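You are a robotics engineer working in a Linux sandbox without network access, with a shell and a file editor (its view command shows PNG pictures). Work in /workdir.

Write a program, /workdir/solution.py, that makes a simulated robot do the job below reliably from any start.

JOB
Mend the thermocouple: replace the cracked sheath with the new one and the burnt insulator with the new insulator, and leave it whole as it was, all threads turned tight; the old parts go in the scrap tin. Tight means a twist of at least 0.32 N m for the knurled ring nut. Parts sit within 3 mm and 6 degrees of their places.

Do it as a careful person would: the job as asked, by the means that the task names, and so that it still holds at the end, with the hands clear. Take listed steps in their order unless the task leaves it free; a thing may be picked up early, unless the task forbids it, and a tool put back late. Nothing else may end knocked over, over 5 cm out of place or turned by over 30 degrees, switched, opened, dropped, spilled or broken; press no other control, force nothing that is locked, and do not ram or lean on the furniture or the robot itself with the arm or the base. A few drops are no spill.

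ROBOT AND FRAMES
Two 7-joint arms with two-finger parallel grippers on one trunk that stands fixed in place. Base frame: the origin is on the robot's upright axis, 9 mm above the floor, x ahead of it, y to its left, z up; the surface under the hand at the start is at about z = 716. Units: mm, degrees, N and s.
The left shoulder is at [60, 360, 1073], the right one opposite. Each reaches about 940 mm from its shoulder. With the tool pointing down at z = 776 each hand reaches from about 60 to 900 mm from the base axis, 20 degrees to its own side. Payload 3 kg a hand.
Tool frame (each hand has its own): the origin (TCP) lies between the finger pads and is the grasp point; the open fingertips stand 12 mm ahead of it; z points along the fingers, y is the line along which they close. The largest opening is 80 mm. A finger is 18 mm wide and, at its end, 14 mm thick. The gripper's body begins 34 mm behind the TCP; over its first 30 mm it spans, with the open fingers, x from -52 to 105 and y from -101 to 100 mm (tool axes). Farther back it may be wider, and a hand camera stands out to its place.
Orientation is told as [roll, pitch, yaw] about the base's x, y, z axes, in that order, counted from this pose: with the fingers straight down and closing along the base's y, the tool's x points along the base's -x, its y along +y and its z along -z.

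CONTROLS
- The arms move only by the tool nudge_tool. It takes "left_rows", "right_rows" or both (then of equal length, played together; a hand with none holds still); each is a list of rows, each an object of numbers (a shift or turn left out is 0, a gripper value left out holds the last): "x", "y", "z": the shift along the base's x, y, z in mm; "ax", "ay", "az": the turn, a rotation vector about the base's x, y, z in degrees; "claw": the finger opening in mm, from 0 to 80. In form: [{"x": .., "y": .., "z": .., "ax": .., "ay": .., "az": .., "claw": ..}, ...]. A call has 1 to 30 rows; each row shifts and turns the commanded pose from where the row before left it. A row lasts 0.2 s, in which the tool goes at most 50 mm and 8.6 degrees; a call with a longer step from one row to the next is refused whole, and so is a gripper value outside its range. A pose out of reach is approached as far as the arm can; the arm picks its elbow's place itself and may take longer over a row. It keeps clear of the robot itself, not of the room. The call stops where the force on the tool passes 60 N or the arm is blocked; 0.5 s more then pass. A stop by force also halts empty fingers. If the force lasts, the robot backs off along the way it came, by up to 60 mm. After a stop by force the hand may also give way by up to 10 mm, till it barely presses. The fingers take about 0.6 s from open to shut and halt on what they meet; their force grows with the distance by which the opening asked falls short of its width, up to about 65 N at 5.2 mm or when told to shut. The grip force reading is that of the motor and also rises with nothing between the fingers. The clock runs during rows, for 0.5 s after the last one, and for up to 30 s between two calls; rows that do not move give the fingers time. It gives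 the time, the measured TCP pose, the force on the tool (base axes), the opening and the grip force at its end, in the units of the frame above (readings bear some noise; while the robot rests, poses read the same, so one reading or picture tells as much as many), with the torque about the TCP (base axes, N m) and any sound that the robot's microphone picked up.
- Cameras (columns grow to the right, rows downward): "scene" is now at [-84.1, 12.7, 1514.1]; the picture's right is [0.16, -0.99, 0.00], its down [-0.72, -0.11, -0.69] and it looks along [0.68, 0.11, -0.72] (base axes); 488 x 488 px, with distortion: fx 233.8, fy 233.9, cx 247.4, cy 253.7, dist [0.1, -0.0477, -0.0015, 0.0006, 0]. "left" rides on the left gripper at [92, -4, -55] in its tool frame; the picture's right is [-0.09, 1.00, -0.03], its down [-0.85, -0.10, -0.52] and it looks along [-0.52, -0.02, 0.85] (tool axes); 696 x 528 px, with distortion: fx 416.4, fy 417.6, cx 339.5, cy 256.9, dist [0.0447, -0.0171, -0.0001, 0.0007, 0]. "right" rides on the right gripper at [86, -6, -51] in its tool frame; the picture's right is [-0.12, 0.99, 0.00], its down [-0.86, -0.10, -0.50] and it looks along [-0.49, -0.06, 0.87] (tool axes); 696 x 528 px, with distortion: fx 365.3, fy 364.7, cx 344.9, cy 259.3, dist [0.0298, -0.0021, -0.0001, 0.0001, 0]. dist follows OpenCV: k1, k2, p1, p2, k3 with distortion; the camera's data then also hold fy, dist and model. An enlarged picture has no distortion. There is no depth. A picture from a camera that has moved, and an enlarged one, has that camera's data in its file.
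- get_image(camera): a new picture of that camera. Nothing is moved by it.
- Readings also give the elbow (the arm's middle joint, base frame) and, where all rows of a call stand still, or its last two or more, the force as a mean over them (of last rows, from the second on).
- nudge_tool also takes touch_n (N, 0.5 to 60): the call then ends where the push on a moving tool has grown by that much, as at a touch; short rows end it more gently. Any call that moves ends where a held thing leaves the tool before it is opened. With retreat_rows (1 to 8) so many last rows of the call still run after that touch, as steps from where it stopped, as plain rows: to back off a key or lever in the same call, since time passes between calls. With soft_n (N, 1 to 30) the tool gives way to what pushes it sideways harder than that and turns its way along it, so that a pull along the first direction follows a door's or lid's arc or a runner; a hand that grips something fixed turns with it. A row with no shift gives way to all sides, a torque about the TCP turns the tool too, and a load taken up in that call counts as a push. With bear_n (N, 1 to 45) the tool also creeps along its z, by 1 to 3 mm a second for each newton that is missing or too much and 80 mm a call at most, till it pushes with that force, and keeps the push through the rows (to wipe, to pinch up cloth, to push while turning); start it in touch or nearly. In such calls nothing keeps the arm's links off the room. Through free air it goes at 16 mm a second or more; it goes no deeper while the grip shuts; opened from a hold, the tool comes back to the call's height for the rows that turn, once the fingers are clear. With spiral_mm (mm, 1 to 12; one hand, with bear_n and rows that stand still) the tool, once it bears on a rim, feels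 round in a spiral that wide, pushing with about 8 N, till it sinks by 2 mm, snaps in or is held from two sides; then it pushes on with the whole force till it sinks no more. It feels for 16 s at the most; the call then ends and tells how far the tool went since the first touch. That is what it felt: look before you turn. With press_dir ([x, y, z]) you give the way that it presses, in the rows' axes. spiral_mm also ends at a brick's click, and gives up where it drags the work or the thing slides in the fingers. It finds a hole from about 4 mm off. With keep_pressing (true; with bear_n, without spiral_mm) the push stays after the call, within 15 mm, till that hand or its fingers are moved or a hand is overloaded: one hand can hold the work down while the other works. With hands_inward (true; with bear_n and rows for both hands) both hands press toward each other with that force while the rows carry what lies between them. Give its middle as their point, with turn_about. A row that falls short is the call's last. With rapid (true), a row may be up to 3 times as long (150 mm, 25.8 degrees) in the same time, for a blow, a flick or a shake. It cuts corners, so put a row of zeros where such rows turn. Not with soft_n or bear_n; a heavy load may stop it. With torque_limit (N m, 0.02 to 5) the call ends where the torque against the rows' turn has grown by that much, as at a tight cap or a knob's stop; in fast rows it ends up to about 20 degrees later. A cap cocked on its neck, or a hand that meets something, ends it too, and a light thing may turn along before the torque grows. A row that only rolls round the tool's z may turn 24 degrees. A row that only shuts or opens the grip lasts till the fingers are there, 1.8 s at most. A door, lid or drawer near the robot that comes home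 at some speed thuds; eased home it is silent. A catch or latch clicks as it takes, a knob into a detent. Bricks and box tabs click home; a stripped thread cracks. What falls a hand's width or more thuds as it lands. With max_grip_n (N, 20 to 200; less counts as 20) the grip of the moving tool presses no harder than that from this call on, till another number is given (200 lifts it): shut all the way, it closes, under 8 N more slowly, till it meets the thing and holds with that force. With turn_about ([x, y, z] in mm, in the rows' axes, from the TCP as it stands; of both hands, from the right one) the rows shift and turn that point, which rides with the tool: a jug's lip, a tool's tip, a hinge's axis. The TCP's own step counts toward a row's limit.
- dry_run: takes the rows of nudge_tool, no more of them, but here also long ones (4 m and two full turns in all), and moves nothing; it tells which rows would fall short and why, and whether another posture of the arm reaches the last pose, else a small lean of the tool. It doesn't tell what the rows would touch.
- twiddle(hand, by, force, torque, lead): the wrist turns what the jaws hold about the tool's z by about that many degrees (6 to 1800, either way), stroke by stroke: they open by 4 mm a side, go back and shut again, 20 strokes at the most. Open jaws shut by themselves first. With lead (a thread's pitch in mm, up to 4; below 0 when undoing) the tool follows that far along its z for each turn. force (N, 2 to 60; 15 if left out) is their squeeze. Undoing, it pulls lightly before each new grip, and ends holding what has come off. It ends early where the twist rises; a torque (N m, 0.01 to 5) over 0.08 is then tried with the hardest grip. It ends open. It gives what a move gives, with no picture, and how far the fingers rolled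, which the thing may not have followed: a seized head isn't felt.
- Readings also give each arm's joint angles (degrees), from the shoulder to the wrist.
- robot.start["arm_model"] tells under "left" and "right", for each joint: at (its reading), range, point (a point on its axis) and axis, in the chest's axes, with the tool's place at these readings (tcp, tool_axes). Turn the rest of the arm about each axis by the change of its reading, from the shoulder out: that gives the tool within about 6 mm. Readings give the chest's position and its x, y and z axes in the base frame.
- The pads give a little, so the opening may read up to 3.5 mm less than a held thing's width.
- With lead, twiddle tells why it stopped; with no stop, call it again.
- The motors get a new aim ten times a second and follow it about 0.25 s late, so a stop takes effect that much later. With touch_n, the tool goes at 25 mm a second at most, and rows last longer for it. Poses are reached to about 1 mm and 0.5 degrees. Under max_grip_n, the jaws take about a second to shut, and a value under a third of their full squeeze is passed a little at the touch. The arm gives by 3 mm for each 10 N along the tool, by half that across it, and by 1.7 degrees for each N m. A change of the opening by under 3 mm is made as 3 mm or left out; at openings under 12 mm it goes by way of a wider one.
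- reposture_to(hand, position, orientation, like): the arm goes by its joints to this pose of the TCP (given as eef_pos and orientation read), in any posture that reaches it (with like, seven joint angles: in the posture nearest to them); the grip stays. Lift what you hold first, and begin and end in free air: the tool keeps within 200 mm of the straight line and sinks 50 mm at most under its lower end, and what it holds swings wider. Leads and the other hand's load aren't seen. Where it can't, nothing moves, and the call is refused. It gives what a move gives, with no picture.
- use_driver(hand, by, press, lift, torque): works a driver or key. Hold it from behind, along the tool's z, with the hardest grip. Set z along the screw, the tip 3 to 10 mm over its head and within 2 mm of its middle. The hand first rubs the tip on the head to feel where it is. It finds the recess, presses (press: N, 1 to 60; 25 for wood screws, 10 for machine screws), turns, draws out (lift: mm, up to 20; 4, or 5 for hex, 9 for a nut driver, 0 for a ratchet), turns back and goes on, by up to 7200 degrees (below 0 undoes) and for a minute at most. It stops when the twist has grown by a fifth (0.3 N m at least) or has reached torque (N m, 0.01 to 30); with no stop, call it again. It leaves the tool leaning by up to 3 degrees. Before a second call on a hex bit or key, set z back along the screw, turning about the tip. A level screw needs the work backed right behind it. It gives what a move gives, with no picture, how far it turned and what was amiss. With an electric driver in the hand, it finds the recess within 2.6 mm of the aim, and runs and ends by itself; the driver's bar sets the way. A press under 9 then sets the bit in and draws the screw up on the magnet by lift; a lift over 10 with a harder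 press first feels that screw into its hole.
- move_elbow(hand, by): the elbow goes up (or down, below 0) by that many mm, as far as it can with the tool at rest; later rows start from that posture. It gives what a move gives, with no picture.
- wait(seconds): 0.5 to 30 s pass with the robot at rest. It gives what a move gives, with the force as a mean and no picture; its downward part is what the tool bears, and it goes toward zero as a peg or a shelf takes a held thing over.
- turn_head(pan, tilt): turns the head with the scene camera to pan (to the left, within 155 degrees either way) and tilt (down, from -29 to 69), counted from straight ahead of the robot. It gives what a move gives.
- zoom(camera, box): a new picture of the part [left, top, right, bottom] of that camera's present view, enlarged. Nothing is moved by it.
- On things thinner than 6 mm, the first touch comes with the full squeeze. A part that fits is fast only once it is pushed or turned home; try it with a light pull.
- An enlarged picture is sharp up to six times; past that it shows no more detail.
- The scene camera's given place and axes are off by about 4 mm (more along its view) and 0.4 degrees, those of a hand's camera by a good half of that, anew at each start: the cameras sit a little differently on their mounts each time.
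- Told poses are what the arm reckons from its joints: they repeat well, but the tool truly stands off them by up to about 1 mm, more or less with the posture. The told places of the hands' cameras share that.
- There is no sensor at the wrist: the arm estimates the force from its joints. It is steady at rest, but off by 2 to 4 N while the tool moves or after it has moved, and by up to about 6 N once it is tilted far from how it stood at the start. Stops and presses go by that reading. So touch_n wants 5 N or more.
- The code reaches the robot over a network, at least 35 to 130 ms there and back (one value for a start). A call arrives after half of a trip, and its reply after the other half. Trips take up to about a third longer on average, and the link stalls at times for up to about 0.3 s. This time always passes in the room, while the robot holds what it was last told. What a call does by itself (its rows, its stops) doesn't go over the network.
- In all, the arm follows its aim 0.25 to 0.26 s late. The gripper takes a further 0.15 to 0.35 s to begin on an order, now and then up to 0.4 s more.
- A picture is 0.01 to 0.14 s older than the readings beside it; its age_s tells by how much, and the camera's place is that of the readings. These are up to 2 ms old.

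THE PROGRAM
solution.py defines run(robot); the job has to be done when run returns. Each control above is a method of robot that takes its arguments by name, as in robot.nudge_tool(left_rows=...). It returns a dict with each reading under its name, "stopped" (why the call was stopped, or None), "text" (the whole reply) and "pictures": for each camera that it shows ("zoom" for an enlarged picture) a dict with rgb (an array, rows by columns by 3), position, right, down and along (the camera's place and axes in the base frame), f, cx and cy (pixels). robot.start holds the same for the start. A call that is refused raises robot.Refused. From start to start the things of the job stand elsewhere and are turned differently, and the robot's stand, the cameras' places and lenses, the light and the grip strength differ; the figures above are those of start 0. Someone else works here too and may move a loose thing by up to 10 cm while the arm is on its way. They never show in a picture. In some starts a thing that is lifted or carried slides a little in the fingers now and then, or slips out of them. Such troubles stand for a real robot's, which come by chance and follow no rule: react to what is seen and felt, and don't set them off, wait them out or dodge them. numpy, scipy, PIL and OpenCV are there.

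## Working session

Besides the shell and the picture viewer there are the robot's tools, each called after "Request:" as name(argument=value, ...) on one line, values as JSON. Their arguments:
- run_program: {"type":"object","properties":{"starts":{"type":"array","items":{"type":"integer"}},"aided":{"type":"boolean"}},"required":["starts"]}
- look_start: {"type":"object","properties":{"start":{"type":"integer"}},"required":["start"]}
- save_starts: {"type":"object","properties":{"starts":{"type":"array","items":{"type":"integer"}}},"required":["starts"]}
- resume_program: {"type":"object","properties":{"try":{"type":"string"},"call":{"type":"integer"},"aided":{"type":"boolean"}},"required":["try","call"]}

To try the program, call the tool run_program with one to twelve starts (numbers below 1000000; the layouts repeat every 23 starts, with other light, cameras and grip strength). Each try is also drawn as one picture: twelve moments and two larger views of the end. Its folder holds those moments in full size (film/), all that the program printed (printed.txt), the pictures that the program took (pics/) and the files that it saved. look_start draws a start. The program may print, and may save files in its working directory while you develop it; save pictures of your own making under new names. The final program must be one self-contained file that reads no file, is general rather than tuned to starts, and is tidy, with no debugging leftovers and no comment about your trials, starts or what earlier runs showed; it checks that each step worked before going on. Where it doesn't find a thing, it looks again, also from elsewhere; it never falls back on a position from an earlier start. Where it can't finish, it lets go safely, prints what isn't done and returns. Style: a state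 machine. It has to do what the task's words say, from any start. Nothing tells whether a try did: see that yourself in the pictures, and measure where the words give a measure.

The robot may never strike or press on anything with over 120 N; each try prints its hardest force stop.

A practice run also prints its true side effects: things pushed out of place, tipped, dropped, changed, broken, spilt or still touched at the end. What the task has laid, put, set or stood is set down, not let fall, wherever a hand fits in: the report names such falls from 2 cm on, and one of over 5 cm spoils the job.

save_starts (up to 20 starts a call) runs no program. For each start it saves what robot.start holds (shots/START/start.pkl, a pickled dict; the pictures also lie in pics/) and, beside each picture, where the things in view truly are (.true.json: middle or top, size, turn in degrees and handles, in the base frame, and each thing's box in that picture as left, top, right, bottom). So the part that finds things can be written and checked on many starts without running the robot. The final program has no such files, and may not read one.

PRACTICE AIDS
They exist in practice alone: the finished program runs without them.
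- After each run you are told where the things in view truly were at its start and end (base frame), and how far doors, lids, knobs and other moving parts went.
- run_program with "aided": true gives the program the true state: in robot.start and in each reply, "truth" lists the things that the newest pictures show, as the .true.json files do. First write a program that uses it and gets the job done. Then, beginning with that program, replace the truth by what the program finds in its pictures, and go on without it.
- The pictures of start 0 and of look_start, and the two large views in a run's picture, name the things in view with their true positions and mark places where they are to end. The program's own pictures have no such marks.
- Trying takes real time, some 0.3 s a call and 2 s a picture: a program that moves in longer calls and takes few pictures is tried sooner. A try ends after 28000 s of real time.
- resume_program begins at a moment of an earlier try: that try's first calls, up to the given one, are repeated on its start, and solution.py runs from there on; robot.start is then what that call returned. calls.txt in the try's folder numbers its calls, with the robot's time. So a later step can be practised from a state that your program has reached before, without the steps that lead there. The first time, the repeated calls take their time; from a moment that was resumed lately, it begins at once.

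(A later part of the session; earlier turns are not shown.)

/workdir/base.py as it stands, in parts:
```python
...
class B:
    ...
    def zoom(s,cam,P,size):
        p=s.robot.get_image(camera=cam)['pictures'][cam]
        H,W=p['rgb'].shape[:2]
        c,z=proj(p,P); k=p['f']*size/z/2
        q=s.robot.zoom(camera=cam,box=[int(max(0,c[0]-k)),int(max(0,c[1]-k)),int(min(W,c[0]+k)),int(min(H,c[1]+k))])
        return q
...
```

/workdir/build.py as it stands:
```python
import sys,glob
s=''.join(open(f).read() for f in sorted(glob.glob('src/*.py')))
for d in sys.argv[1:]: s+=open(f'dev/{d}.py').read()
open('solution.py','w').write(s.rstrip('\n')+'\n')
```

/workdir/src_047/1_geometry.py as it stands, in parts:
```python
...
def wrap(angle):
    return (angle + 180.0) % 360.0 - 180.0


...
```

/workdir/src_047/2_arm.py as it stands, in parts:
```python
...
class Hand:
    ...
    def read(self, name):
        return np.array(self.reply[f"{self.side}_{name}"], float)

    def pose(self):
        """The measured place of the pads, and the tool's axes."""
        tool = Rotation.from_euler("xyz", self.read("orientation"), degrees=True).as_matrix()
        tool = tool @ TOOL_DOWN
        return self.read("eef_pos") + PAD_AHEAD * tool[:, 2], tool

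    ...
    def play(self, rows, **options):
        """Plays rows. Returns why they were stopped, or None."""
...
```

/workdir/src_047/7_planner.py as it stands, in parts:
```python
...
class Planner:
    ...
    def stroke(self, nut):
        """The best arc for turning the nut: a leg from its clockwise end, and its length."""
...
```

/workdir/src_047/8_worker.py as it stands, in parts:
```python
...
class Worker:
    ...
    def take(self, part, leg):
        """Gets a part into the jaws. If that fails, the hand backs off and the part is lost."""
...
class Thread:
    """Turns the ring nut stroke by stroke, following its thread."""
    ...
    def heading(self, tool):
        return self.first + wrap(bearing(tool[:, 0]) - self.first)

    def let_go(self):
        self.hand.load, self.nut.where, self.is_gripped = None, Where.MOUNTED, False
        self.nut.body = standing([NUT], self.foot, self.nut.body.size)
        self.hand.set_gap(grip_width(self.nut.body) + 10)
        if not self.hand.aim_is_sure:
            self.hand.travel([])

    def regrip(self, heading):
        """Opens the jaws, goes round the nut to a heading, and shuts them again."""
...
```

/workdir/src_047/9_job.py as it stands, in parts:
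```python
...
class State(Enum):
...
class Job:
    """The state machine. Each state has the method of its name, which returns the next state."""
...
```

```bash
cd /workdir && cat > dev/crank3.py <<'EOF'

def _crank(self):
    arc = self.arc(); self.worker.take(self.nut, arc); th = self.thread = Thread(arc, self.nut); h = arc.hand
    def nut():
        z = self.robot.zoom(camera=h.side, box=[200, 250, 500, 477])
        return [t['yaw'] for t in z['truth'] if 'nut' in t['name']][0]
    T = lambda: float(h.read('ft_torque')[2]); H = lambda: th.heading(h.pose()[1])
    y0 = nut(); print('CR GRIP', h.read('finger_force'), h.side, th.first, th.last)
    for rep in range(3):
        th.stroke(th.first + min(wrap(y0 - nut()) + 14 + 3 * rep, th.last - th.first))
        for k in range(6):
            th.regrip(th.last); a, b, hs = [], [], []
            for d in (4, 6, 8):
                th.stroke(th.last - d, 2.2); a.append(T()); hs.append(H())
            for _ in range(3):
                h.play([{}]); b.append(T()); hs.append(H())
            th.let_go(); t0 = T(); h.play([{}]); t1 = T(); past = wrap(y0 - nut())
            print('CR', rep, k, 'past %3.0f' % past, ' '.join('%5.2f' % (x - t1) for x in a), '|', ' '.join('%5.2f' % (x - t1) for x in b), '| open %5.2f' % (t0 - t1), 'spring %.1f' % (hs[2] - H()))
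            if past > 28: break
        th.regrip(th.first)
    th.let_go()
    return State.DONE
Job.undo_nut = _crank
EOF
python build.py crank3 rec keep log && python -c "import solution"
```

```text
(no output)
```

Request:
run_program(starts=[428,409,410,412,414,415,416,417,421,425], aided=true)

```text
start 428: the program ran to its end; ended at 338 s after 283 calls; force stops 0; side effects: none; picture: runs/050_start428/film.png
truly, at the start (base frame, mm): insulator middle [625.0, 131.0, 727.0], turned 9.0 degrees; sheath middle [632.0, 272.0, 775.0], turned -162.0 degrees; knurled ring nut middle [755.0, -23.0, 774.0], turned -92.0 degrees; cracked sheath middle [755.0, -23.0, 820.0], turned -92.0 degrees; scrap tin top [693.0, -242.0, 720.0], turned -52.0 degrees; peg board middle [709.0, 271.0, 731.0], turned -155.0 degrees; scrap tin middle [693.0, -242.0, 733.0], turned -52.0 degrees
truly, at the end (base frame, mm): insulator middle [625.0, 131.0, 727.0], turned 9.0 degrees; sheath middle [632.0, 272.0, 775.0], turned -162.0 degrees; knurled ring nut middle [755.0, -23.0, 774.0], turned -98.0 degrees; cracked sheath middle [755.0, -22.0, 820.0], turned -92.0 degrees; scrap tin top [693.0, -242.0, 720.0], turned -52.0 degrees
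DONE 0

start 409: the program ran to its end; ended at 325 s after 281 calls; force stops 0; side effects: none; picture: runs/050_start409/film.png
truly, at the start (base frame, mm): insulator middle [700.0, 218.0, 737.0], turned -51.0 degrees; sheath middle [682.0, 82.0, 773.0], turned 67.0 degrees; knurled ring nut middle [754.0, 105.0, 787.0], turned -89.0 degrees; cracked sheath middle [754.0, 105.0, 834.0], turned -89.0 degrees; scrap tin top [754.0, -209.0, 729.0], turned -77.0 degrees
truly, at the end (base frame, mm): insulator middle [700.0, 218.0, 737.0], turned -51.0 degrees; sheath middle [682.0, 82.0, 773.0], turned 67.0 degrees; knurled ring nut middle [754.0, 105.0, 787.0], turned -94.0 degrees; cracked sheath middle [754.0, 105.0, 834.0], turned -89.0 degrees; scrap tin top [754.0, -209.0, 729.0], turned -77.0 degrees
DONE 0

start 410: the program ran to its end; ended at 342 s after 282 calls; force stops 0; side effects: none; picture: runs/050_start410/film.png
truly, at the start (base frame, mm): insulator middle [844.0, -98.0, 732.0], turned 79.0 degrees; sheath middle [622.0, 147.0, 783.0], turned -10.0 degrees; knurled ring nut middle [770.0, -86.0, 782.0], turned -91.0 degrees; cracked sheath middle [770.0, -86.0, 826.0], turned -91.0 degrees; scrap tin top [785.0, -359.0, 729.0], turned -144.0 degrees; peg board middle [636.0, 103.0, 740.0], turned -104.0 degrees
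truly, at the end (base frame, mm): insulator middle [844.0, -98.0, 732.0], turned 79.0 degrees; sheath middle [622.0, 147.0, 783.0], turned -10.0 degrees; knurled ring nut middle [770.0, -86.0, 782.0], turned -116.0 degrees; cracked sheath middle [770.0, -86.0, 826.0], turned -91.0 degrees; scrap tin top [785.0, -359.0, 729.0], turned -144.0 degrees
DONE 0

start 412: the program ran to its end; ended at 335 s after 286 calls; force stops 0; side effects: none; picture: runs/050_start412/film.png
truly, at the start (base frame, mm): insulator middle [571.0, 205.0, 758.0], turned 74.0 degrees; sheath middle [629.0, 164.0, 790.0], turned 108.0 degrees; knurled ring nut middle [770.0, -33.0, 789.0], turned -87.0 degrees; cracked sheath middle [770.0, -33.0, 832.0], turned -87.0 degrees; scrap tin top [772.0, -237.0, 738.0], turned -78.0 degrees; peg board middle [631.0, 171.0, 749.0], turned -80.0 degrees; scrap tin middle [772.0, -237.0, 749.0], turned -78.0 degrees
truly, at the end (base frame, mm): insulator middle [571.0, 205.0, 758.0], turned 74.0 degrees; sheath middle [629.0, 164.0, 790.0], turned 108.0 degrees; knurled ring nut middle [770.0, -33.0, 789.0], turned -98.0 degrees; cracked sheath middle [770.0, -33.0, 832.0], turned -87.0 degrees; scrap tin top [772.0, -237.0, 738.0], turned -78.0 degrees
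DONE 0

start 414: the program ran to its end; ended at 331 s after 284 calls; force stops 0; side effects: none; picture: runs/050_start414/film.png
truly, at the start (base frame, mm): insulator middle [591.0, 337.0, 741.0], turned 83.0 degrees; sheath middle [854.0, 221.0, 760.0], turned 12.0 degrees; knurled ring nut middle [787.0, 63.0, 772.0], turned -83.0 degrees; cracked sheath middle [787.0, 63.0, 816.0], turned -83.0 degrees; scrap tin top [711.0, -139.0, 720.0], turned -92.0 degrees; scrap tin middle [711.0, -139.0, 733.0], turned -92.0 degrees; peg board middle [628.0, 281.0, 731.0], turned -100.0 degrees
truly, at the end (base frame, mm): sheath middle [854.0, 221.0, 760.0], turned 12.0 degrees; knurled ring nut middle [787.0, 63.0, 772.0], turned -100.0 degrees; cracked sheath middle [787.0, 63.0, 816.0], turned -83.0 degrees; scrap tin top [711.0, -139.0, 720.0], turned -92.0 degrees
DONE 0

start 415: the program ran to its end; ended at 320 s after 282 calls; force stops 0; side effects: none; picture: runs/050_start415/film.png
truly, at the start (base frame, mm): insulator middle [678.0, 255.0, 742.0], turned 123.0 degrees; sheath middle [749.0, 251.0, 789.0], turned 129.0 degrees; knurled ring nut middle [785.0, -13.0, 788.0], turned -93.0 degrees; cracked sheath middle [785.0, -13.0, 831.0], turned -93.0 degrees; scrap tin top [799.0, -242.0, 735.0], turned -79.0 degrees; scrap tin middle [799.0, -242.0, 746.0], turned -79.0 degrees; peg board middle [818.0, 203.0, 746.0], turned -72.0 degrees
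truly, at the end (base frame, mm): insulator middle [678.0, 255.0, 742.0], turned 123.0 degrees; sheath middle [749.0, 251.0, 789.0], turned 129.0 degrees; knurled ring nut middle [785.0, -13.0, 788.0], turned -118.0 degrees; cracked sheath middle [785.0, -13.0, 831.0], turned -94.0 degrees; scrap tin top [799.0, -242.0, 735.0], turned -79.0 degrees
DONE 0

start 416: the program ran to its end; ended at 312 s after 282 calls; force stops 0; side effects: none; picture: runs/050_start416/film.png
truly, at the start (base frame, mm): insulator middle [616.0, 107.0, 747.0], turned -14.0 degrees; sheath middle [636.0, 199.0, 782.0], turned -147.0 degrees; knurled ring nut middle [755.0, 50.0, 781.0], turned -88.0 degrees; cracked sheath middle [755.0, 50.0, 828.0], turned -88.0 degrees; scrap tin top [814.0, -222.0, 724.0], turned -119.0 degrees; peg board middle [618.0, 202.0, 736.0], turned -83.0 degrees
truly, at the end (base frame, mm): insulator middle [616.0, 107.0, 747.0], turned -14.0 degrees; sheath middle [636.0, 199.0, 782.0], turned -147.0 degrees; knurled ring nut middle [755.0, 50.0, 781.0], turned -101.0 degrees; cracked sheath middle [755.0, 50.0, 828.0], turned -88.0 degrees; scrap tin top [814.0, -222.0, 724.0], turned -119.0 degrees
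DONE 0

start 417: the program ran to its end; ended at 330 s after 288 calls; force stops 0; side effects: none; picture: runs/050_start417/film.png
truly, at the start (base frame, mm): insulator middle [659.0, 318.0, 740.0], turned 60.0 degrees; sheath middle [795.0, 351.0, 772.0], turned 34.0 degrees; knurled ring nut middle [802.0, 218.0, 784.0], turned -80.0 degrees; cracked sheath middle [802.0, 218.0, 827.0], turned -80.0 degrees; scrap tin top [752.0, 18.0, 733.0], turned -48.0 degrees; scrap tin middle [752.0, 18.0, 745.0], turned -48.0 degrees
truly, at the end (base frame, mm): sheath middle [795.0, 351.0, 772.0], turned 34.0 degrees; knurled ring nut middle [802.0, 218.0, 784.0], turned -97.0 degrees; cracked sheath middle [802.0, 218.0, 827.0], turned -80.0 degrees; scrap tin top [752.0, 18.0, 733.0], turned -48.0 degrees
DONE 0

start 421: the program ran to its end; ended at 326 s after 282 calls; force stops 0; side effects: none; picture: runs/050_start421/film.png
truly, at the start (base frame, mm): insulator middle [839.0, -265.0, 743.0], turned -81.0 degrees; sheath middle [645.0, -13.0, 779.0], turned 34.0 degrees; knurled ring nut middle [776.0, -203.0, 792.0], turned -94.0 degrees; cracked sheath middle [776.0, -203.0, 840.0], turned -94.0 degrees; scrap tin top [641.0, -299.0, 735.0], turned 117.0 degrees; scrap tin middle [641.0, -299.0, 747.0], turned 117.0 degrees
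truly, at the end (base frame, mm): insulator middle [839.0, -265.0, 743.0], turned -81.0 degrees; sheath middle [645.0, -13.0, 779.0], turned 34.0 degrees; knurled ring nut middle [776.0, -203.0, 792.0], turned -119.0 degrees; cracked sheath middle [776.0, -203.0, 840.0], turned -94.0 degrees; scrap tin top [641.0, -299.0, 735.0], turned 117.0 degrees
DONE 0

start 425: the program ran to its end; ended at 339 s after 282 calls; force stops 0; side effects: none; picture: runs/050_start425/film.png
truly, at the start (base frame, mm): insulator middle [699.0, 245.0, 730.0], turned 105.0 degrees; sheath middle [683.0, 187.0, 763.0], turned -1.0 degrees; knurled ring nut middle [750.0, 70.0, 775.0], turned -92.0 degrees; cracked sheath middle [750.0, 70.0, 819.0], turned -92.0 degrees; scrap tin top [814.0, -193.0, 723.0], turned -57.0 degrees; peg board middle [743.0, 365.0, 734.0], turned -87.0 degrees; scrap tin middle [814.0, -193.0, 736.0], turned -57.0 degrees
truly, at the end (base frame, mm): insulator middle [699.0, 245.0, 730.0], turned 105.0 degrees; sheath middle [683.0, 187.0, 763.0], turned -1.0 degrees; knurled ring nut middle [750.0, 70.0, 775.0], turned -119.0 degrees; cracked sheath middle [750.0, 70.0, 819.0], turned -92.0 degrees; scrap tin top [814.0, -193.0, 723.0], turned -57.0 degrees
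DONE 0
```

```bash
cd /workdir && for s in 428 409 412 416 415; do echo "-- $s"; grep "^CR" runs/050_start$s/log.txt | cut -c4-130 | grep -v "^1 "; done
```

```text
-- 428
GRIP 45.7 right 50.0 105.00000000000001
0 0 past  -6 -0.17 -0.06 -0.07 | -0.09 -0.04 -0.04 | open -0.02 spring 0.5
0 1 past   3  0.00  0.12  0.27 |  0.17  0.25  0.28 | open -0.01 spring 0.7
0 2 past   6 -0.20  0.33  0.47 |  0.37 -0.12  0.45 | open  0.01 spring 0.9
0 3 past   6  0.17  0.01  0.48 |  0.35 -0.11  0.34 | open  0.00 spring 0.8
0 4 past   6 -0.10  0.04 -0.20 |  0.46  0.45  0.41 | open  0.00 spring 0.2
0 5 past   6 -0.13  0.02 -0.02 |  0.34 -0.19  0.41 | open  0.01 spring 0.3
2 0 past -12 -0.09 -0.07  0.01 |  0.02 -0.04 -0.04 | open  0.00 spring 0.0
2 1 past  -3 -0.13 -0.05 -0.01 | -0.01 -0.05  0.02 | open  0.00 spring 0.0
2 2 past   5  0.16  0.22  0.19 |  0.19  0.23  0.23 | open -0.02 spring 0.8
2 3 past   6 -0.27  0.09  0.36 |  0.48  0.37  0.50 | open  0.00 spring 0.9
2 4 past   6  0.16  0.12 -0.08 | -0.15  0.38  0.37 | open  0.00 spring 0.2
2 5 past   6 -0.10 -0.10  0.28 |  0.41 -0.18  0.23 | open  0.02 spring 0.7
-- 409
GRIP 57.8 left -114.99999999999997 -69.99999999999999
0 0 past  -7  0.09  0.09  0.03 | -0.02  0.04 -0.02 | open  0.01 spring -0.1
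0 1 past   1  0.11  0.13  0.21 |  0.26  0.12  0.06 | open  0.00 spring 0.6
0 2 past   4  0.03  0.36  0.50 |  0.24  0.09  0.25 | open  0.00 spring 0.5
0 3 past   4 -0.07 -0.08  0.27 | -0.40 -0.39 -0.40 | open -0.01 spring 0.6
0 4 past   4 -0.25 -0.11  0.37 |  0.31  0.29  0.29 | open  0.00 spring 0.3
0 5 past   4  0.01  0.12 -0.29 | -0.31  0.32  0.32 | open  0.01 spring 0.1
2 0 past  -4 -0.11  0.03 -0.03 |  0.03  0.03 -0.03 | open  0.01 spring 0.0
2 1 past   3  0.07  0.24  0.22 | -0.08 -0.14 -0.23 | open  0.00 spring 0.4
2 2 past   4 -0.39 -0.11  0.12 |  0.14  0.10  0.19 | open -0.01 spring 1.0
2 3 past   4 -0.11 -0.17  0.29 |  0.40  0.41  0.40 | open  0.00 spring 0.5
2 4 past   4 -0.21 -0.09  0.39 |  0.34  0.32  0.40 | open  0.01 spring 0.5
2 5 past   5 -0.12 -0.07 -0.33 | -0.36  0.07 -0.16 | open  0.00 spring 0.1
-- 412
GRIP 30.8 right 50.0 105.00000000000001
0 0 past  -6 -0.07 -0.10  0.00 | -0.01  0.01 -0.01 | open  0.00 spring -0.1
0 1 past   2 -0.04  0.08  0.21 |  0.30  0.32  0.23 | open  0.01 spring 0.5
0 2 past   9  0.30  0.39  0.57 |  0.10  0.37 -0.21 | open  0.00 spring 0.5
0 3 past  10  0.30  0.26  0.66 |  0.62  0.56  0.64 | open  0.00 spring 0.5
0 4 past  10 -0.09  0.16  0.49 | -0.11  0.58  0.57 | open -0.01 spring 0.4
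0 5 past  11  0.40  0.38  0.50 |  0.49 -0.03 -0.10 | open  0.01 spring 0.5
2 0 past -12  0.08  0.22 -0.04 |  0.01 -0.01 -0.03 | open  0.01 spring -0.4
2 1 past  -3  0.02 -0.03 -0.03 |  0.00  0.00  0.01 | open -0.02 spring 0.5
2 2 past   5  0.18  0.31  0.35 |  0.36  0.20 -0.11 | open  0.00 spring 0.3
2 3 past  11  0.55  0.55  0.63 |  0.46  0.48 -0.22 | open -0.01 spring 1.0
2 4 past  11  0.22  0.20  0.30 |  0.52 -0.10  0.49 | open  0.00 spring 0.4
2 5 past  11  0.29  0.12  0.38 |  0.30  0.49  0.52 | open -0.01 spring 0.3
-- 416
GRIP 32.3 left -100.0 -50.00000000000001
0 0 past  -7  0.04  0.03 -0.02 |  0.03 -0.03 -0.03 | open -0.01 spring 0.0
0 1 past   1  0.13 -0.01  0.18 | -0.15 -0.16  0.14 | open  0.01 spring 0.2
0 2 past   8  0.41  0.68  0.62 |  0.15  0.12  0.11 | open  0.01 spring 0.9
0 3 past  12  0.31  0.76  0.79 |  0.28  0.21  0.69 | open -0.01 spring 1.7
0 4 past  13  0.02 -0.06  0.61 |  0.74  0.68  0.50 | open  0.00 spring 1.6
0 5 past  13 -0.12 -0.37  0.62 |  0.72  0.64  0.51 | open  0.01 spring 1.5
2 0 past   4  0.01  0.27  0.05 |  0.39  0.02 -0.03 | open  0.01 spring 0.4
2 1 past  11  0.71  0.73  0.76 |  0.73  0.57  0.53 | open  0.00 spring 1.5
2 2 past  12  0.43  0.67  0.73 |  0.27  0.25  0.58 | open  0.00 spring 1.5
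2 3 past  13 -0.05  0.67  0.64 |  0.79  0.67  0.65 | open  0.00 spring 1.6
2 4 past  13  0.20  0.01  0.72 |  0.33  0.25  0.76 | open -0.02 spring 1.6
2 5 past  13 -0.09 -0.40  0.65 |  0.59  0.53  0.50 | open  0.01 spring 1.6
-- 415
GRIP 46.2 right 50.0 95.0
0 0 past  -6 -0.04 -0.03 -0.03 | -0.05 -0.04 -0.01 | open  0.00 spring -0.1
0 1 past   2  0.15  0.12  0.09 |  0.16  0.15  0.15 | open  0.00 spring 0.1
0 2 past  10  0.26  0.35  0.48 |  0.15  0.45  0.48 | open -0.01 spring 1.0
0 3 past  17  0.68  0.65  0.69 |  0.82  0.79  0.75 | open -0.01 spring 1.0
0 4 past  23  1.11  1.08  1.16 |  0.81  0.70  0.95 | open  0.00 spring 1.5
0 5 past  29  1.12  1.31  1.40 |  1.18  1.39  1.12 | open  0.00 spring 1.2
2 0 past -10 -0.08  0.00 -0.03 | -0.02 -0.02  0.02 | open  0.00 spring -0.1
2 1 past  -2  0.03  0.00 -0.01 | -0.01 -0.02  0.04 | open  0.00 spring -0.1
2 2 past   6  0.11  0.16  0.37 | -0.05  0.37  0.31 | open  0.02 spring 1.0
2 3 past  14  0.43  0.28  0.67 |  0.35  0.71  0.60 | open  0.02 spring 1.3
2 4 past  19  0.86  0.77  1.00 |  0.96  0.21 -0.34 | open  0.01 spring 0.9
2 5 past  25  1.22  1.21  1.25 |  1.25  1.15  1.18 | open  0.01 spring 1.3
```

```bash
cd /workdir && ls src dev && cat build.py && cat ed.py
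```

```text
dev:
cling.py
collect.py
crank.py
crank2.py
crank3.py
drop.py
gone.py
hang.py
keep.py
log.py
probe.py
rec.py
shove.py

src:
1_geometry.py
2_arm.py
3_camera.py
4_shapes.py
5_survey.py
6_bench.py
7_planner.py
8_worker.py
9_job.py
import sys,glob
s=''.join(open(f).read() for f in sorted(glob.glob('src/*.py')))
for d in sys.argv[1:]: s+=open(f'dev/{d}.py').read()
open('solution.py','w').write(s.rstrip('\n')+'\n')
def sub(f,*pairs):
    import glob
    f=glob.glob('/workdir/src/%s_*.py'%f)[0] if isinstance(f,int) else f
    s=open(f).read()
    for a,b in zip(pairs[::2],pairs[1::2]):
        if isinstance(a,tuple):
            i=s.index(a[0]); j=s.index(a[1],i+1) if a[1] else len(s); s=s[:i]+b+s[j:]
        else:
            assert a in s,(f,a); s=s.replace(a,b)
    open(f,'w').write(s)
```

```bash
cd /workdir && cat src/8_worker.py
```

```text
# ----------------------------------------------------------------------------- handling

BENCH_HEIGHT = 720.0  # roughly; the cameras measure it
SURVEY_HEIGHT = 1110.0
FROM_THE_FRONT, FROM_ABOVE = attitude(180, [-15, 30])


class Worker:
    """The two hands at the bench: looks at parts, takes them, sets them down and mounts them."""

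    def __init__(self, robot):
        self.hands = [Hand(robot, side) for side in SIDES]
        self.bench = None

    def planner(self, part=None):
        return Planner(self.bench, self.hands, part)

    def nearest_hand(self, point):
        return min(self.hands, key=lambda hand: np.linalg.norm(hand.chain.shoulder - point))

    # Getting about

    def bring(self, hand, stance, over=0.0, gap=None):
        """Brings a hand to a stance, or so far over it, with the other hand out of the way."""
        for other in self.hands:
            if other is not hand:
                self.park(other)
        self.go(hand, stance.pad + over * UP, stance.tool, stance.q, gap)

    def go(self, hand, pad, tool, q=None, gap=None):
        hand.is_parked = False
        if q is None:
            q = hand.chain.postures(pad[None], tool[None])[0][0]
        route = self.planner(hand.load).route(hand, pad, tool, q) if self.bench else []
        hand.travel(route + [(pad, tool)])
        hand.raise_elbow()
        if gap is not None and abs(gap - hand.gap()) > 2:
            hand.set_gap(gap)

    def park(self, hand):
        if not hand.is_parked:
            out = -hand.chain.inward
            self.go(hand, np.array([390, 550 * out, SURVEY_HEIGHT]), attitude(180 + 30 * out, 0))
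            hand.is_parked = True

    # Looking

    def sweep(self, ahead=570.0, lean=5.0):
        """Wide views of the whole bench, three from each hand."""
        views = []
        for hand, other in (self.hands[::-1], self.hands):
            self.park(other)
            for aside in (480, 280, 80) if hand.is_parked else (80, 280, 480):
                pad = np.array([ahead, -hand.chain.inward * aside, SURVEY_HEIGHT])
                self.go(hand, pad, attitude(180, lean), gap=80)
                views.append(hand.camera.look())
        return views

    def look(self, hand, point, span, distance, part=None, **attitudes):
        """Goes to see a point, which may be a part's, and returns an enlarged view of it."""
        stance = self.planner(part or hand.load).viewpoint(hand, point, distance, **attitudes)
        if not np.isfinite(stance.cost):
            raise Setback(f"the {hand.side} hand finds nowhere to look from")
        self.bring(hand, stance, gap=None if hand.load else 60)
        view = hand.camera.look_at(point, span)
        return view.without(hand.load_at(hand.pose())) if hand.load else view

    def sight_thermocouple(self, hand, like, without=None):
        """The thermocouple as this hand sees it in about that attitude, and the view."""
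        body = self.bench.thermocouple(without)
        view = self.look(hand, body.foot + 85 * UP, 170, 190, like=like)
        return align(body, view, 4), view

    def sight_seat(self, hand, part, like):
        """How far over its seat a part is on the thermocouple; infinite if it is not there."""
        head, view = self.sight_thermocouple(hand, like, without=part)
        seat = self.bench.seated(part).shifted(head.foot - self.bench.head.foot)
        sideways = unit(np.cross(UP, seat.foot - view.place()))
        seen, _ = search(seat.shifted(4 * UP), [view], [7 * UP, 2.4 * sideways], 0.6)
        seen = fit(seen, [view], freedom([2 * UP, sideways]), 1)
        if part.shape is not INSULATOR:
            hung = hanging_over(seat, head.foot[2] + head.height - seat.foot[2], view)
            if match(hung, [view]) > max(match(seen, [view]) + 0.1, 0.38):
                seen = hung
        return seen.foot[2] - seat.foot[2] if shows(view, seen, part.cue, 0.3) else np.inf

    def sight_tip(self, hand):
        """How far aside of its known place the hand sees what its load is to go over."""
        body = self.bench.thermocouple()
        if hand.load.shape is NUT:
            body = replace(body, shapes=(raised(SHEATH_TIP, -78),))
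            body = body.shifted((SEAT + 78) * self.bench.scale * UP)
        view = hand.camera.look_at(body.middle, 50 + body.height)
        view = view.without(hand.load_at(hand.pose()))
        seen = align(body, view, 4.5)
        return at_height(seen.foot - body.foot, 0) * (match(seen, [view]) > 0.3)

    def sight_load(self, hand):
        """Measures how the part sits in the jaws now; it may have slid."""
        expected, (x, y, z) = hand.load_at(hand.pose()), hand.pose()[1].T
        view = hand.camera.look_at(expected.middle, 50 + expected.height).including(expected)
        steady = align(expected, view, 2.5)
        if hand.load.shape is SHEATH:
            steady = fit(steady, [view], freedom(view.axes().T[:2], [0.5 * x, 0.5 * z]), 1)
        slid = fit(slid_between(expected, y, view), [view], freedom([x, y, z], [y]))
        doubt = 0.11 + np.linalg.norm(slid.middle - steady.middle) / 200
        if match(slid, [view]) > match(steady, [view]) + doubt:
            steady = slid
        if not hand.grips(steady) or match(steady, [view]) < 0.25:
            raise Setback(f"the {hand.load.name} does not sit in the jaws as it was taken")
        hand.holds(hand.load, steady)

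    def sight_loose(self, hand, part, like, reach=14.0, proofs=None):
        """Measures where a loose part is, from a second side if need be.
        A proof is how much of its outline and of its colour are enough."""
        proofs = proofs or [(0.36 if part.cue is brown else 0.48, 0.1)]  # the bench is brown too
        body, ground, tried = part.body, self.bench.ground(), []
        spot = at_height(body.middle, pick(ground, cells(body.middle)))
        for _ in range(2):
            view = self.look(hand, body.middle, 42 + 2 * reach + body.height, 215, part,
                             like=like, unlike=tried)
            for ways, within, more in (([body], 14, 0.08),
                                       (stances(part.shape, body.size, spot), reach, 0.0)):
                seen = max(locate(ways, [view], within, ground), key=lambda way: match(way, [view]))
                if any(shows(view, seen, part.cue, outline + more, colour)
                       for outline, colour in proofs):
                    self.bench.note(part, seen)
                    return
            tried.append(hand.aim[1])
        part.where = Where.LOST
        raise Setback(f"the {part.name} is not where it was")

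    def check_tin(self, part):
        """Sees that a part lies in the tin, whose shade may hide its colour or its outline."""
        self.sight_loose(self.nearest_hand(part.body.foot), part, FROM_ABOVE, reach=45,
                         proofs=((0.38, -1.0), (0.25, 0.6)))
        if part.where is not Where.SCRAPPED:
            raise Setback(f"the {part.name} is not in the tin")

    def find(self, part, views):
        """Has a close look at the places where wide views seem to show a lost part."""
        for body in list(self.bench.candidates(part, Survey(views, self.bench.floor)))[:2]:
            self.bench.note(part, body)
            with contextlib.suppress(Setback):
                return self.sight_loose(self.nearest_hand(body.foot), part, FROM_THE_FRONT)

    # Handling

    def fetch(self, part, goals, grips=None, hands=None):
        """Takes a part in a grip that suits a goal; on the way it may be set down and regripped."""
        for _ in range(5):
            leg = self.planner(part).next_leg(goals, grips, hands)
            if part.where is not Where.MOUNTED:
                self.sight_loose(leg.hand, part, leg.take.tool)
                leg = self.planner(part).next_leg(goals, grips, hands)
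            self.take(part, leg)
            self.lift(leg.hand)
            if leg.is_last:
                return leg
            self.set_down(leg.hand, leg.put)
        raise Setback(f"the {part.name} gets no nearer to its place")

    def take(self, part, leg):
        """Gets a part into the jaws. If that fails, the hand backs off and the part is lost."""
        hand, stance = leg.hand, leg.take
        hand.grip, opening = leg.grip, 80.0 if part.hang else leg.grip.opening(stance.body)
        under = self.bench.thermocouple() if part.where is Where.MOUNTED else stance.body
        over = under.skin()[:, 2].max() + 25 - stance.pad[2]
        self.bring(hand, stance, over, gap=opening)
        try:
            self.close_in(hand, part, stance)
        except Setback:
            part.where = Where.LOST
            hand.set_gap(opening)
            hand.travel([(stance.pad + over * UP, stance.tool)])
            raise
        hand.holds(part, stance.body)

    def close_in(self, hand, part, stance):
        """After a last look, comes down round a part and shuts the jaws on it."""
        if part.where is not Where.MOUNTED:
            view = hand.camera.look_at(part.body.middle, 40 + part.body.height)
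            if view.sees(view.project(part.body.middle)) \
                    and match(align(part.body, view, 3), [view]) < 0.3:
                raise Setback(f"the {part.name} has moved")
        if not hand.feel(stance.pad, 8):
            if hand.aim[0][2] > stance.pad[2] + 3:
                raise Setback(f"the fingers met something on the way to the {part.name}")
            hand.shift(0.8 * UP)
        hand.set_gap(0)
        if not hand.grips(stance.body):
            raise Setback(f"the jaws missed the {part.name}")

    def lift(self, hand):
        """Draws the held part straight up, off the thermocouple if it is on it."""
        body, head = hand.load_at(hand.pose()), self.bench.thermocouple()
        on_it = np.linalg.norm((body.foot - head.foot)[:2]) < 10
        rise = head.foot[2] + head.height + 6 - body.foot[2] if on_it else 10.0
        if not hand.feel(hand.aim[0] + rise * UP, 45) or not hand.grips(body):
            raise Setback(f"the {hand.load.name} did not come up")

    def pose_for(self, hand, goal):
        """The aim that brings the held part to a goal."""
        body, (pad, tool) = hand.load_at(hand.pose()), hand.aim
        sine = np.cross(body.axes[:, 2], goal.axes[:, 2])
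        spin = turn(np.degrees(np.arcsin(sine @ tool[:, 1])) * tool[:, 1])
        point, place = (body.foot, goal.foot) if goal.tilt < 25 else (body.middle, goal.middle)
        return place + spin @ (pad - point), spin @ tool

    def set_down(self, hand, stance):
        """Lowers the held part until it rests, and lets go."""
        self.bring(hand, stance, 45)
        if not hand.grip.shoves:
            self.sight_load(hand)
        pad, tool = self.pose_for(hand, stance.body)
        hand.travel([(pad + 35 * UP, tool)])
        if hand.feel(pad + 8 * UP, 8):
            hand.feel(pad - 10 * UP, 6, step=1.5)
        if hand.aim[0][2] > pad[2] + 10 or not hand.grips(stance.body):
            raise Setback(f"the {hand.load.name} met something on its way down")
        self.release(hand)

    def release(self, hand):
        part, body = hand.load, hand.load_at(hand.pose())
        hand.set_gap(grip_width(body, hand.grip) + JAW_ROOM)
        hand.load = None
        self.bench.note(part, at_rest(body))
        hand.shift(20 * UP, step=10)

    def put_aside(self, hand):
        """Sets the held part down on a free spot, upright if the grip allows it."""
        part, planner = hand.load, self.planner(hand.load)
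        for poses in (self.bench.free_spots(part, 8), *(poses for _, poses in planner.stopovers())):
            stance = planner.stance(hand, poses, hand.grip)
            if np.isfinite(stance.cost):
                return self.set_down(hand, stance)
        raise Setback(f"there is no room for the {part.name}")

    def move_aside(self, part):
        leg = self.fetch(part, self.bench.free_spots(part, 5))
        self.set_down(leg.hand, leg.put)

    def scrap(self, part):
        """Lays a part into the tin, after a look at where the tin is now."""
        bench = self.bench
        leg = self.fetch(part, bench.room_in_tin(part))
        view = self.look(leg.hand, bench.tin.middle, 400, 300, like=leg.put.tool)
        tin = fit(search(bench.tin, [view], 8 * FLAT, 1.5)[0], [view], ON_BENCH)
        if match(tin, [view]) < 0.4:
            tin = Survey([leg.hand.camera.look()], bench.floor).tin(bench.top, None)
        if not tin:
            raise Setback("the tin is not where it was")
        bench.note_tin(tin)
        stance = self.planner(part).stance(leg.hand, bench.room_in_tin(part), leg.grip)
        if not np.isfinite(stance.cost):
            raise Setback(f"the {part.name} cannot be laid into the tin in this grip")
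        self.set_down(leg.hand, stance)
        self.check_tin(part)

    def thread_on(self, hand, stance):
        """Lowers the held part over the thermocouple till it rests; how far over its seat?"""
        part, head = hand.load, self.bench.thermocouple()
        seat = self.bench.seated(part)
        over = head.foot[2] + head.height - seat.foot[2]
        self.bring(hand, stance, over + 26)
        self.sight_load(hand)
        pad, tool = self.pose_for(hand, seat)
        hand.travel([(pad + (over + 9) * UP, tool)])
        entry = pad + self.sight_tip(hand)
        hand.home_in(entry + (over + (-9 if part.shape is NUT else 4)) * UP)
        for _ in range(3):
            if hand.feel(at_height(hand.aim[0], pad[2] + 22), 10) or hand.feel_round() < 2:
                break
        if hand.aim[0][2] < pad[2] + 23:
            if part.shape is NUT and hand.aim[0][2] > pad[2] + 15:
                hand.feel(pad + 14 * UP, 10, step=2)
            hand.feel(at_height(hand.aim[0], pad[2] - 4), 7, step=1)
        if not hand.grips(seat):
            raise Setback(f"the {part.name} left the jaws")
        return hand.aim[0][2] - pad[2]

    def put_on(self, hand, stance, slack):
        """Threads the held part on until it gets within some slack of its seat."""
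        for _ in range(3):
            if self.thread_on(hand, stance) < slack:
                return
            self.lift(hand)
        raise Setback(f"the {hand.load.name} does not go down to its seat")

    def mount(self, part):
        """Puts an insulator or the sheath onto its seat, and sees that it is there."""
        best_lean, most_lean = (15, 45) if part.shape is SHEATH else (30, 65)
        grips = [grip for grip in grips_for(part.shape, best_lean) if -30 < grip.lean < most_lean]
        leg = self.fetch(part, [self.bench.seated(part)], grips)
        self.put_on(leg.hand, leg.put, 8)
        self.release(leg.hand)
        self.check_seat(part, leg.hand, leg.put.tool)
        if not part.is_seated:
            raise Setback(f"the {part.name} is not on its seat")

    def check_seat(self, part, hand=None, like=FROM_THE_FRONT):
        """Looks whether a part is on the thermocouple, from a second side if need be."""
        hand = hand or self.nearest_hand(self.bench.head.foot)
        part.where = Where.MOUNTED
        for tool in (like, attitude(180 - 70 * hand.chain.inward, -15)):
            rise = self.sight_seat(hand, part, tool)
            if np.isfinite(rise):
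                part.body = self.bench.seated(part).shifted(rise * UP)
                part.hang = rise if rise > 10 else 0.0
                return
        part.where, part.hang = Where.LOST, 0.0

    def still_holds(self, hand):
        """Shuts the jaws anew to learn whether the load is in them; if not, they open."""
        if hand.load:
            on_head = np.linalg.norm((hand.aim[0] - self.bench.head.foot)[:2]) < 20
            if hand.set_gap(0) < 8 or on_head and not hand.grips(hand.load.body):
                hand.load.where, hand.load = Where.LOST, None
                hand.set_gap(max(hand.gap(), 16) + JAW_ROOM)
        return hand.load is not None

    def empty_hand(self, hand):
        """Sets down what a hand holds; by touch alone if it can't be seen how the part sits."""
        hand.travel([])
        for step in (self.lift, self.put_aside):
            with contextlib.suppress(Setback):
                if self.still_holds(hand):
                    step(hand)
        if self.still_holds(hand):
            part = hand.load
            hand.feel(at_height(hand.aim[0], self.bench.floor), 6, step=3)
            self.release(hand)
            part.where = Where.LOST


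class Thread:
    """Turns the ring nut stroke by stroke, following its thread."""
    PITCH = 1.0
    FULL_TWIST = 0.65  # N m; well over what counts as tight, as the reading is rough
    LEAST_TWIST = 0.48  # for pads that slip before that, once the nut is past where it was

    def __init__(self, arc, nut):
        self.hand, self.nut, self.foot = arc.hand, nut, nut.body.foot.copy()
        self.is_gripped = True
        self.first = bearing(arc.take.tool[:, 0])
        self.last = self.first + (bearing(arc.put.tool[:, 0]) - self.first) % 360

    def heading(self, tool):
        return self.first + wrap(bearing(tool[:, 0]) - self.first)

    def let_go(self):
        self.hand.load, self.nut.where, self.is_gripped = None, Where.MOUNTED, False
        self.nut.body = standing([NUT], self.foot, self.nut.body.size)
        self.hand.set_gap(grip_width(self.nut.body) + 10)
        if not self.hand.aim_is_sure:
            self.hand.travel([])

    def regrip(self, heading):
        """Opens the jaws, goes round the nut to a heading, and shuts them again."""
        hand, body = self.hand, self.nut.body
        pose = self.foot + (body.height - NUT_GRIP.depth) * UP, attitude(heading, NUT_GRIP.lean)
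        self.let_go()
        self.is_gripped = True
        hand.travel([pose])
        hand.raise_elbow()
        hand.set_gap(0)
        if not hand.grips(body):
            raise Setback("the jaws missed the nut")
        self.centre()

    def centre(self):
        """The nut draws the shut jaws to its true axis; the next grips are aimed there."""
        (pad, tool), across = self.hand.pose(), self.hand.aim[1][:, 1]
        self.foot += 0.6 * ((pad - self.foot) @ across) * at_height(across, 0)

    def stroke(self, heading, swing=8.0, **options):
        """Turns the nut to a heading of the hand. Returns the angle, and why it ended early."""
        hand, (pad, tool) = self.hand, self.hand.aim
        start = self.heading(tool)
        angles = np.linspace(0, heading - start, int(abs(heading - start) / (0.95 * swing)) + 2)[1:]
        poses = [(self.foot + turn(a * UP) @ (pad - self.foot) + self.PITCH * a / 360 * UP,
                  turn(a * UP) @ tool) for a in angles]
        stopped = hand.play(hand.rows_through(poses), **options)
        turned = self.heading(hand.pose()[1]) - start
        self.foot[2] += self.PITCH * turned / 360
        self.centre()
        return turned, stopped

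    def comes_off(self):
        """Tries the nut with a light pull."""
        hand = self.hand
        (pad, tool), before = hand.aim, hand.pose()[0][2]
        hand.play(hand.rows_through([(pad + 4 * UP, tool)], step=2))
        rise = hand.pose()[0][2] - before
        if rise > 3 and hand.grips(self.nut.body):
            hand.holds(self.nut, replace(self.nut.body, foot=self.foot + rise * UP))
            self.is_gripped = False
            return True
        hand.play(hand.rows_through([(pad, tool)]))
        return False
```

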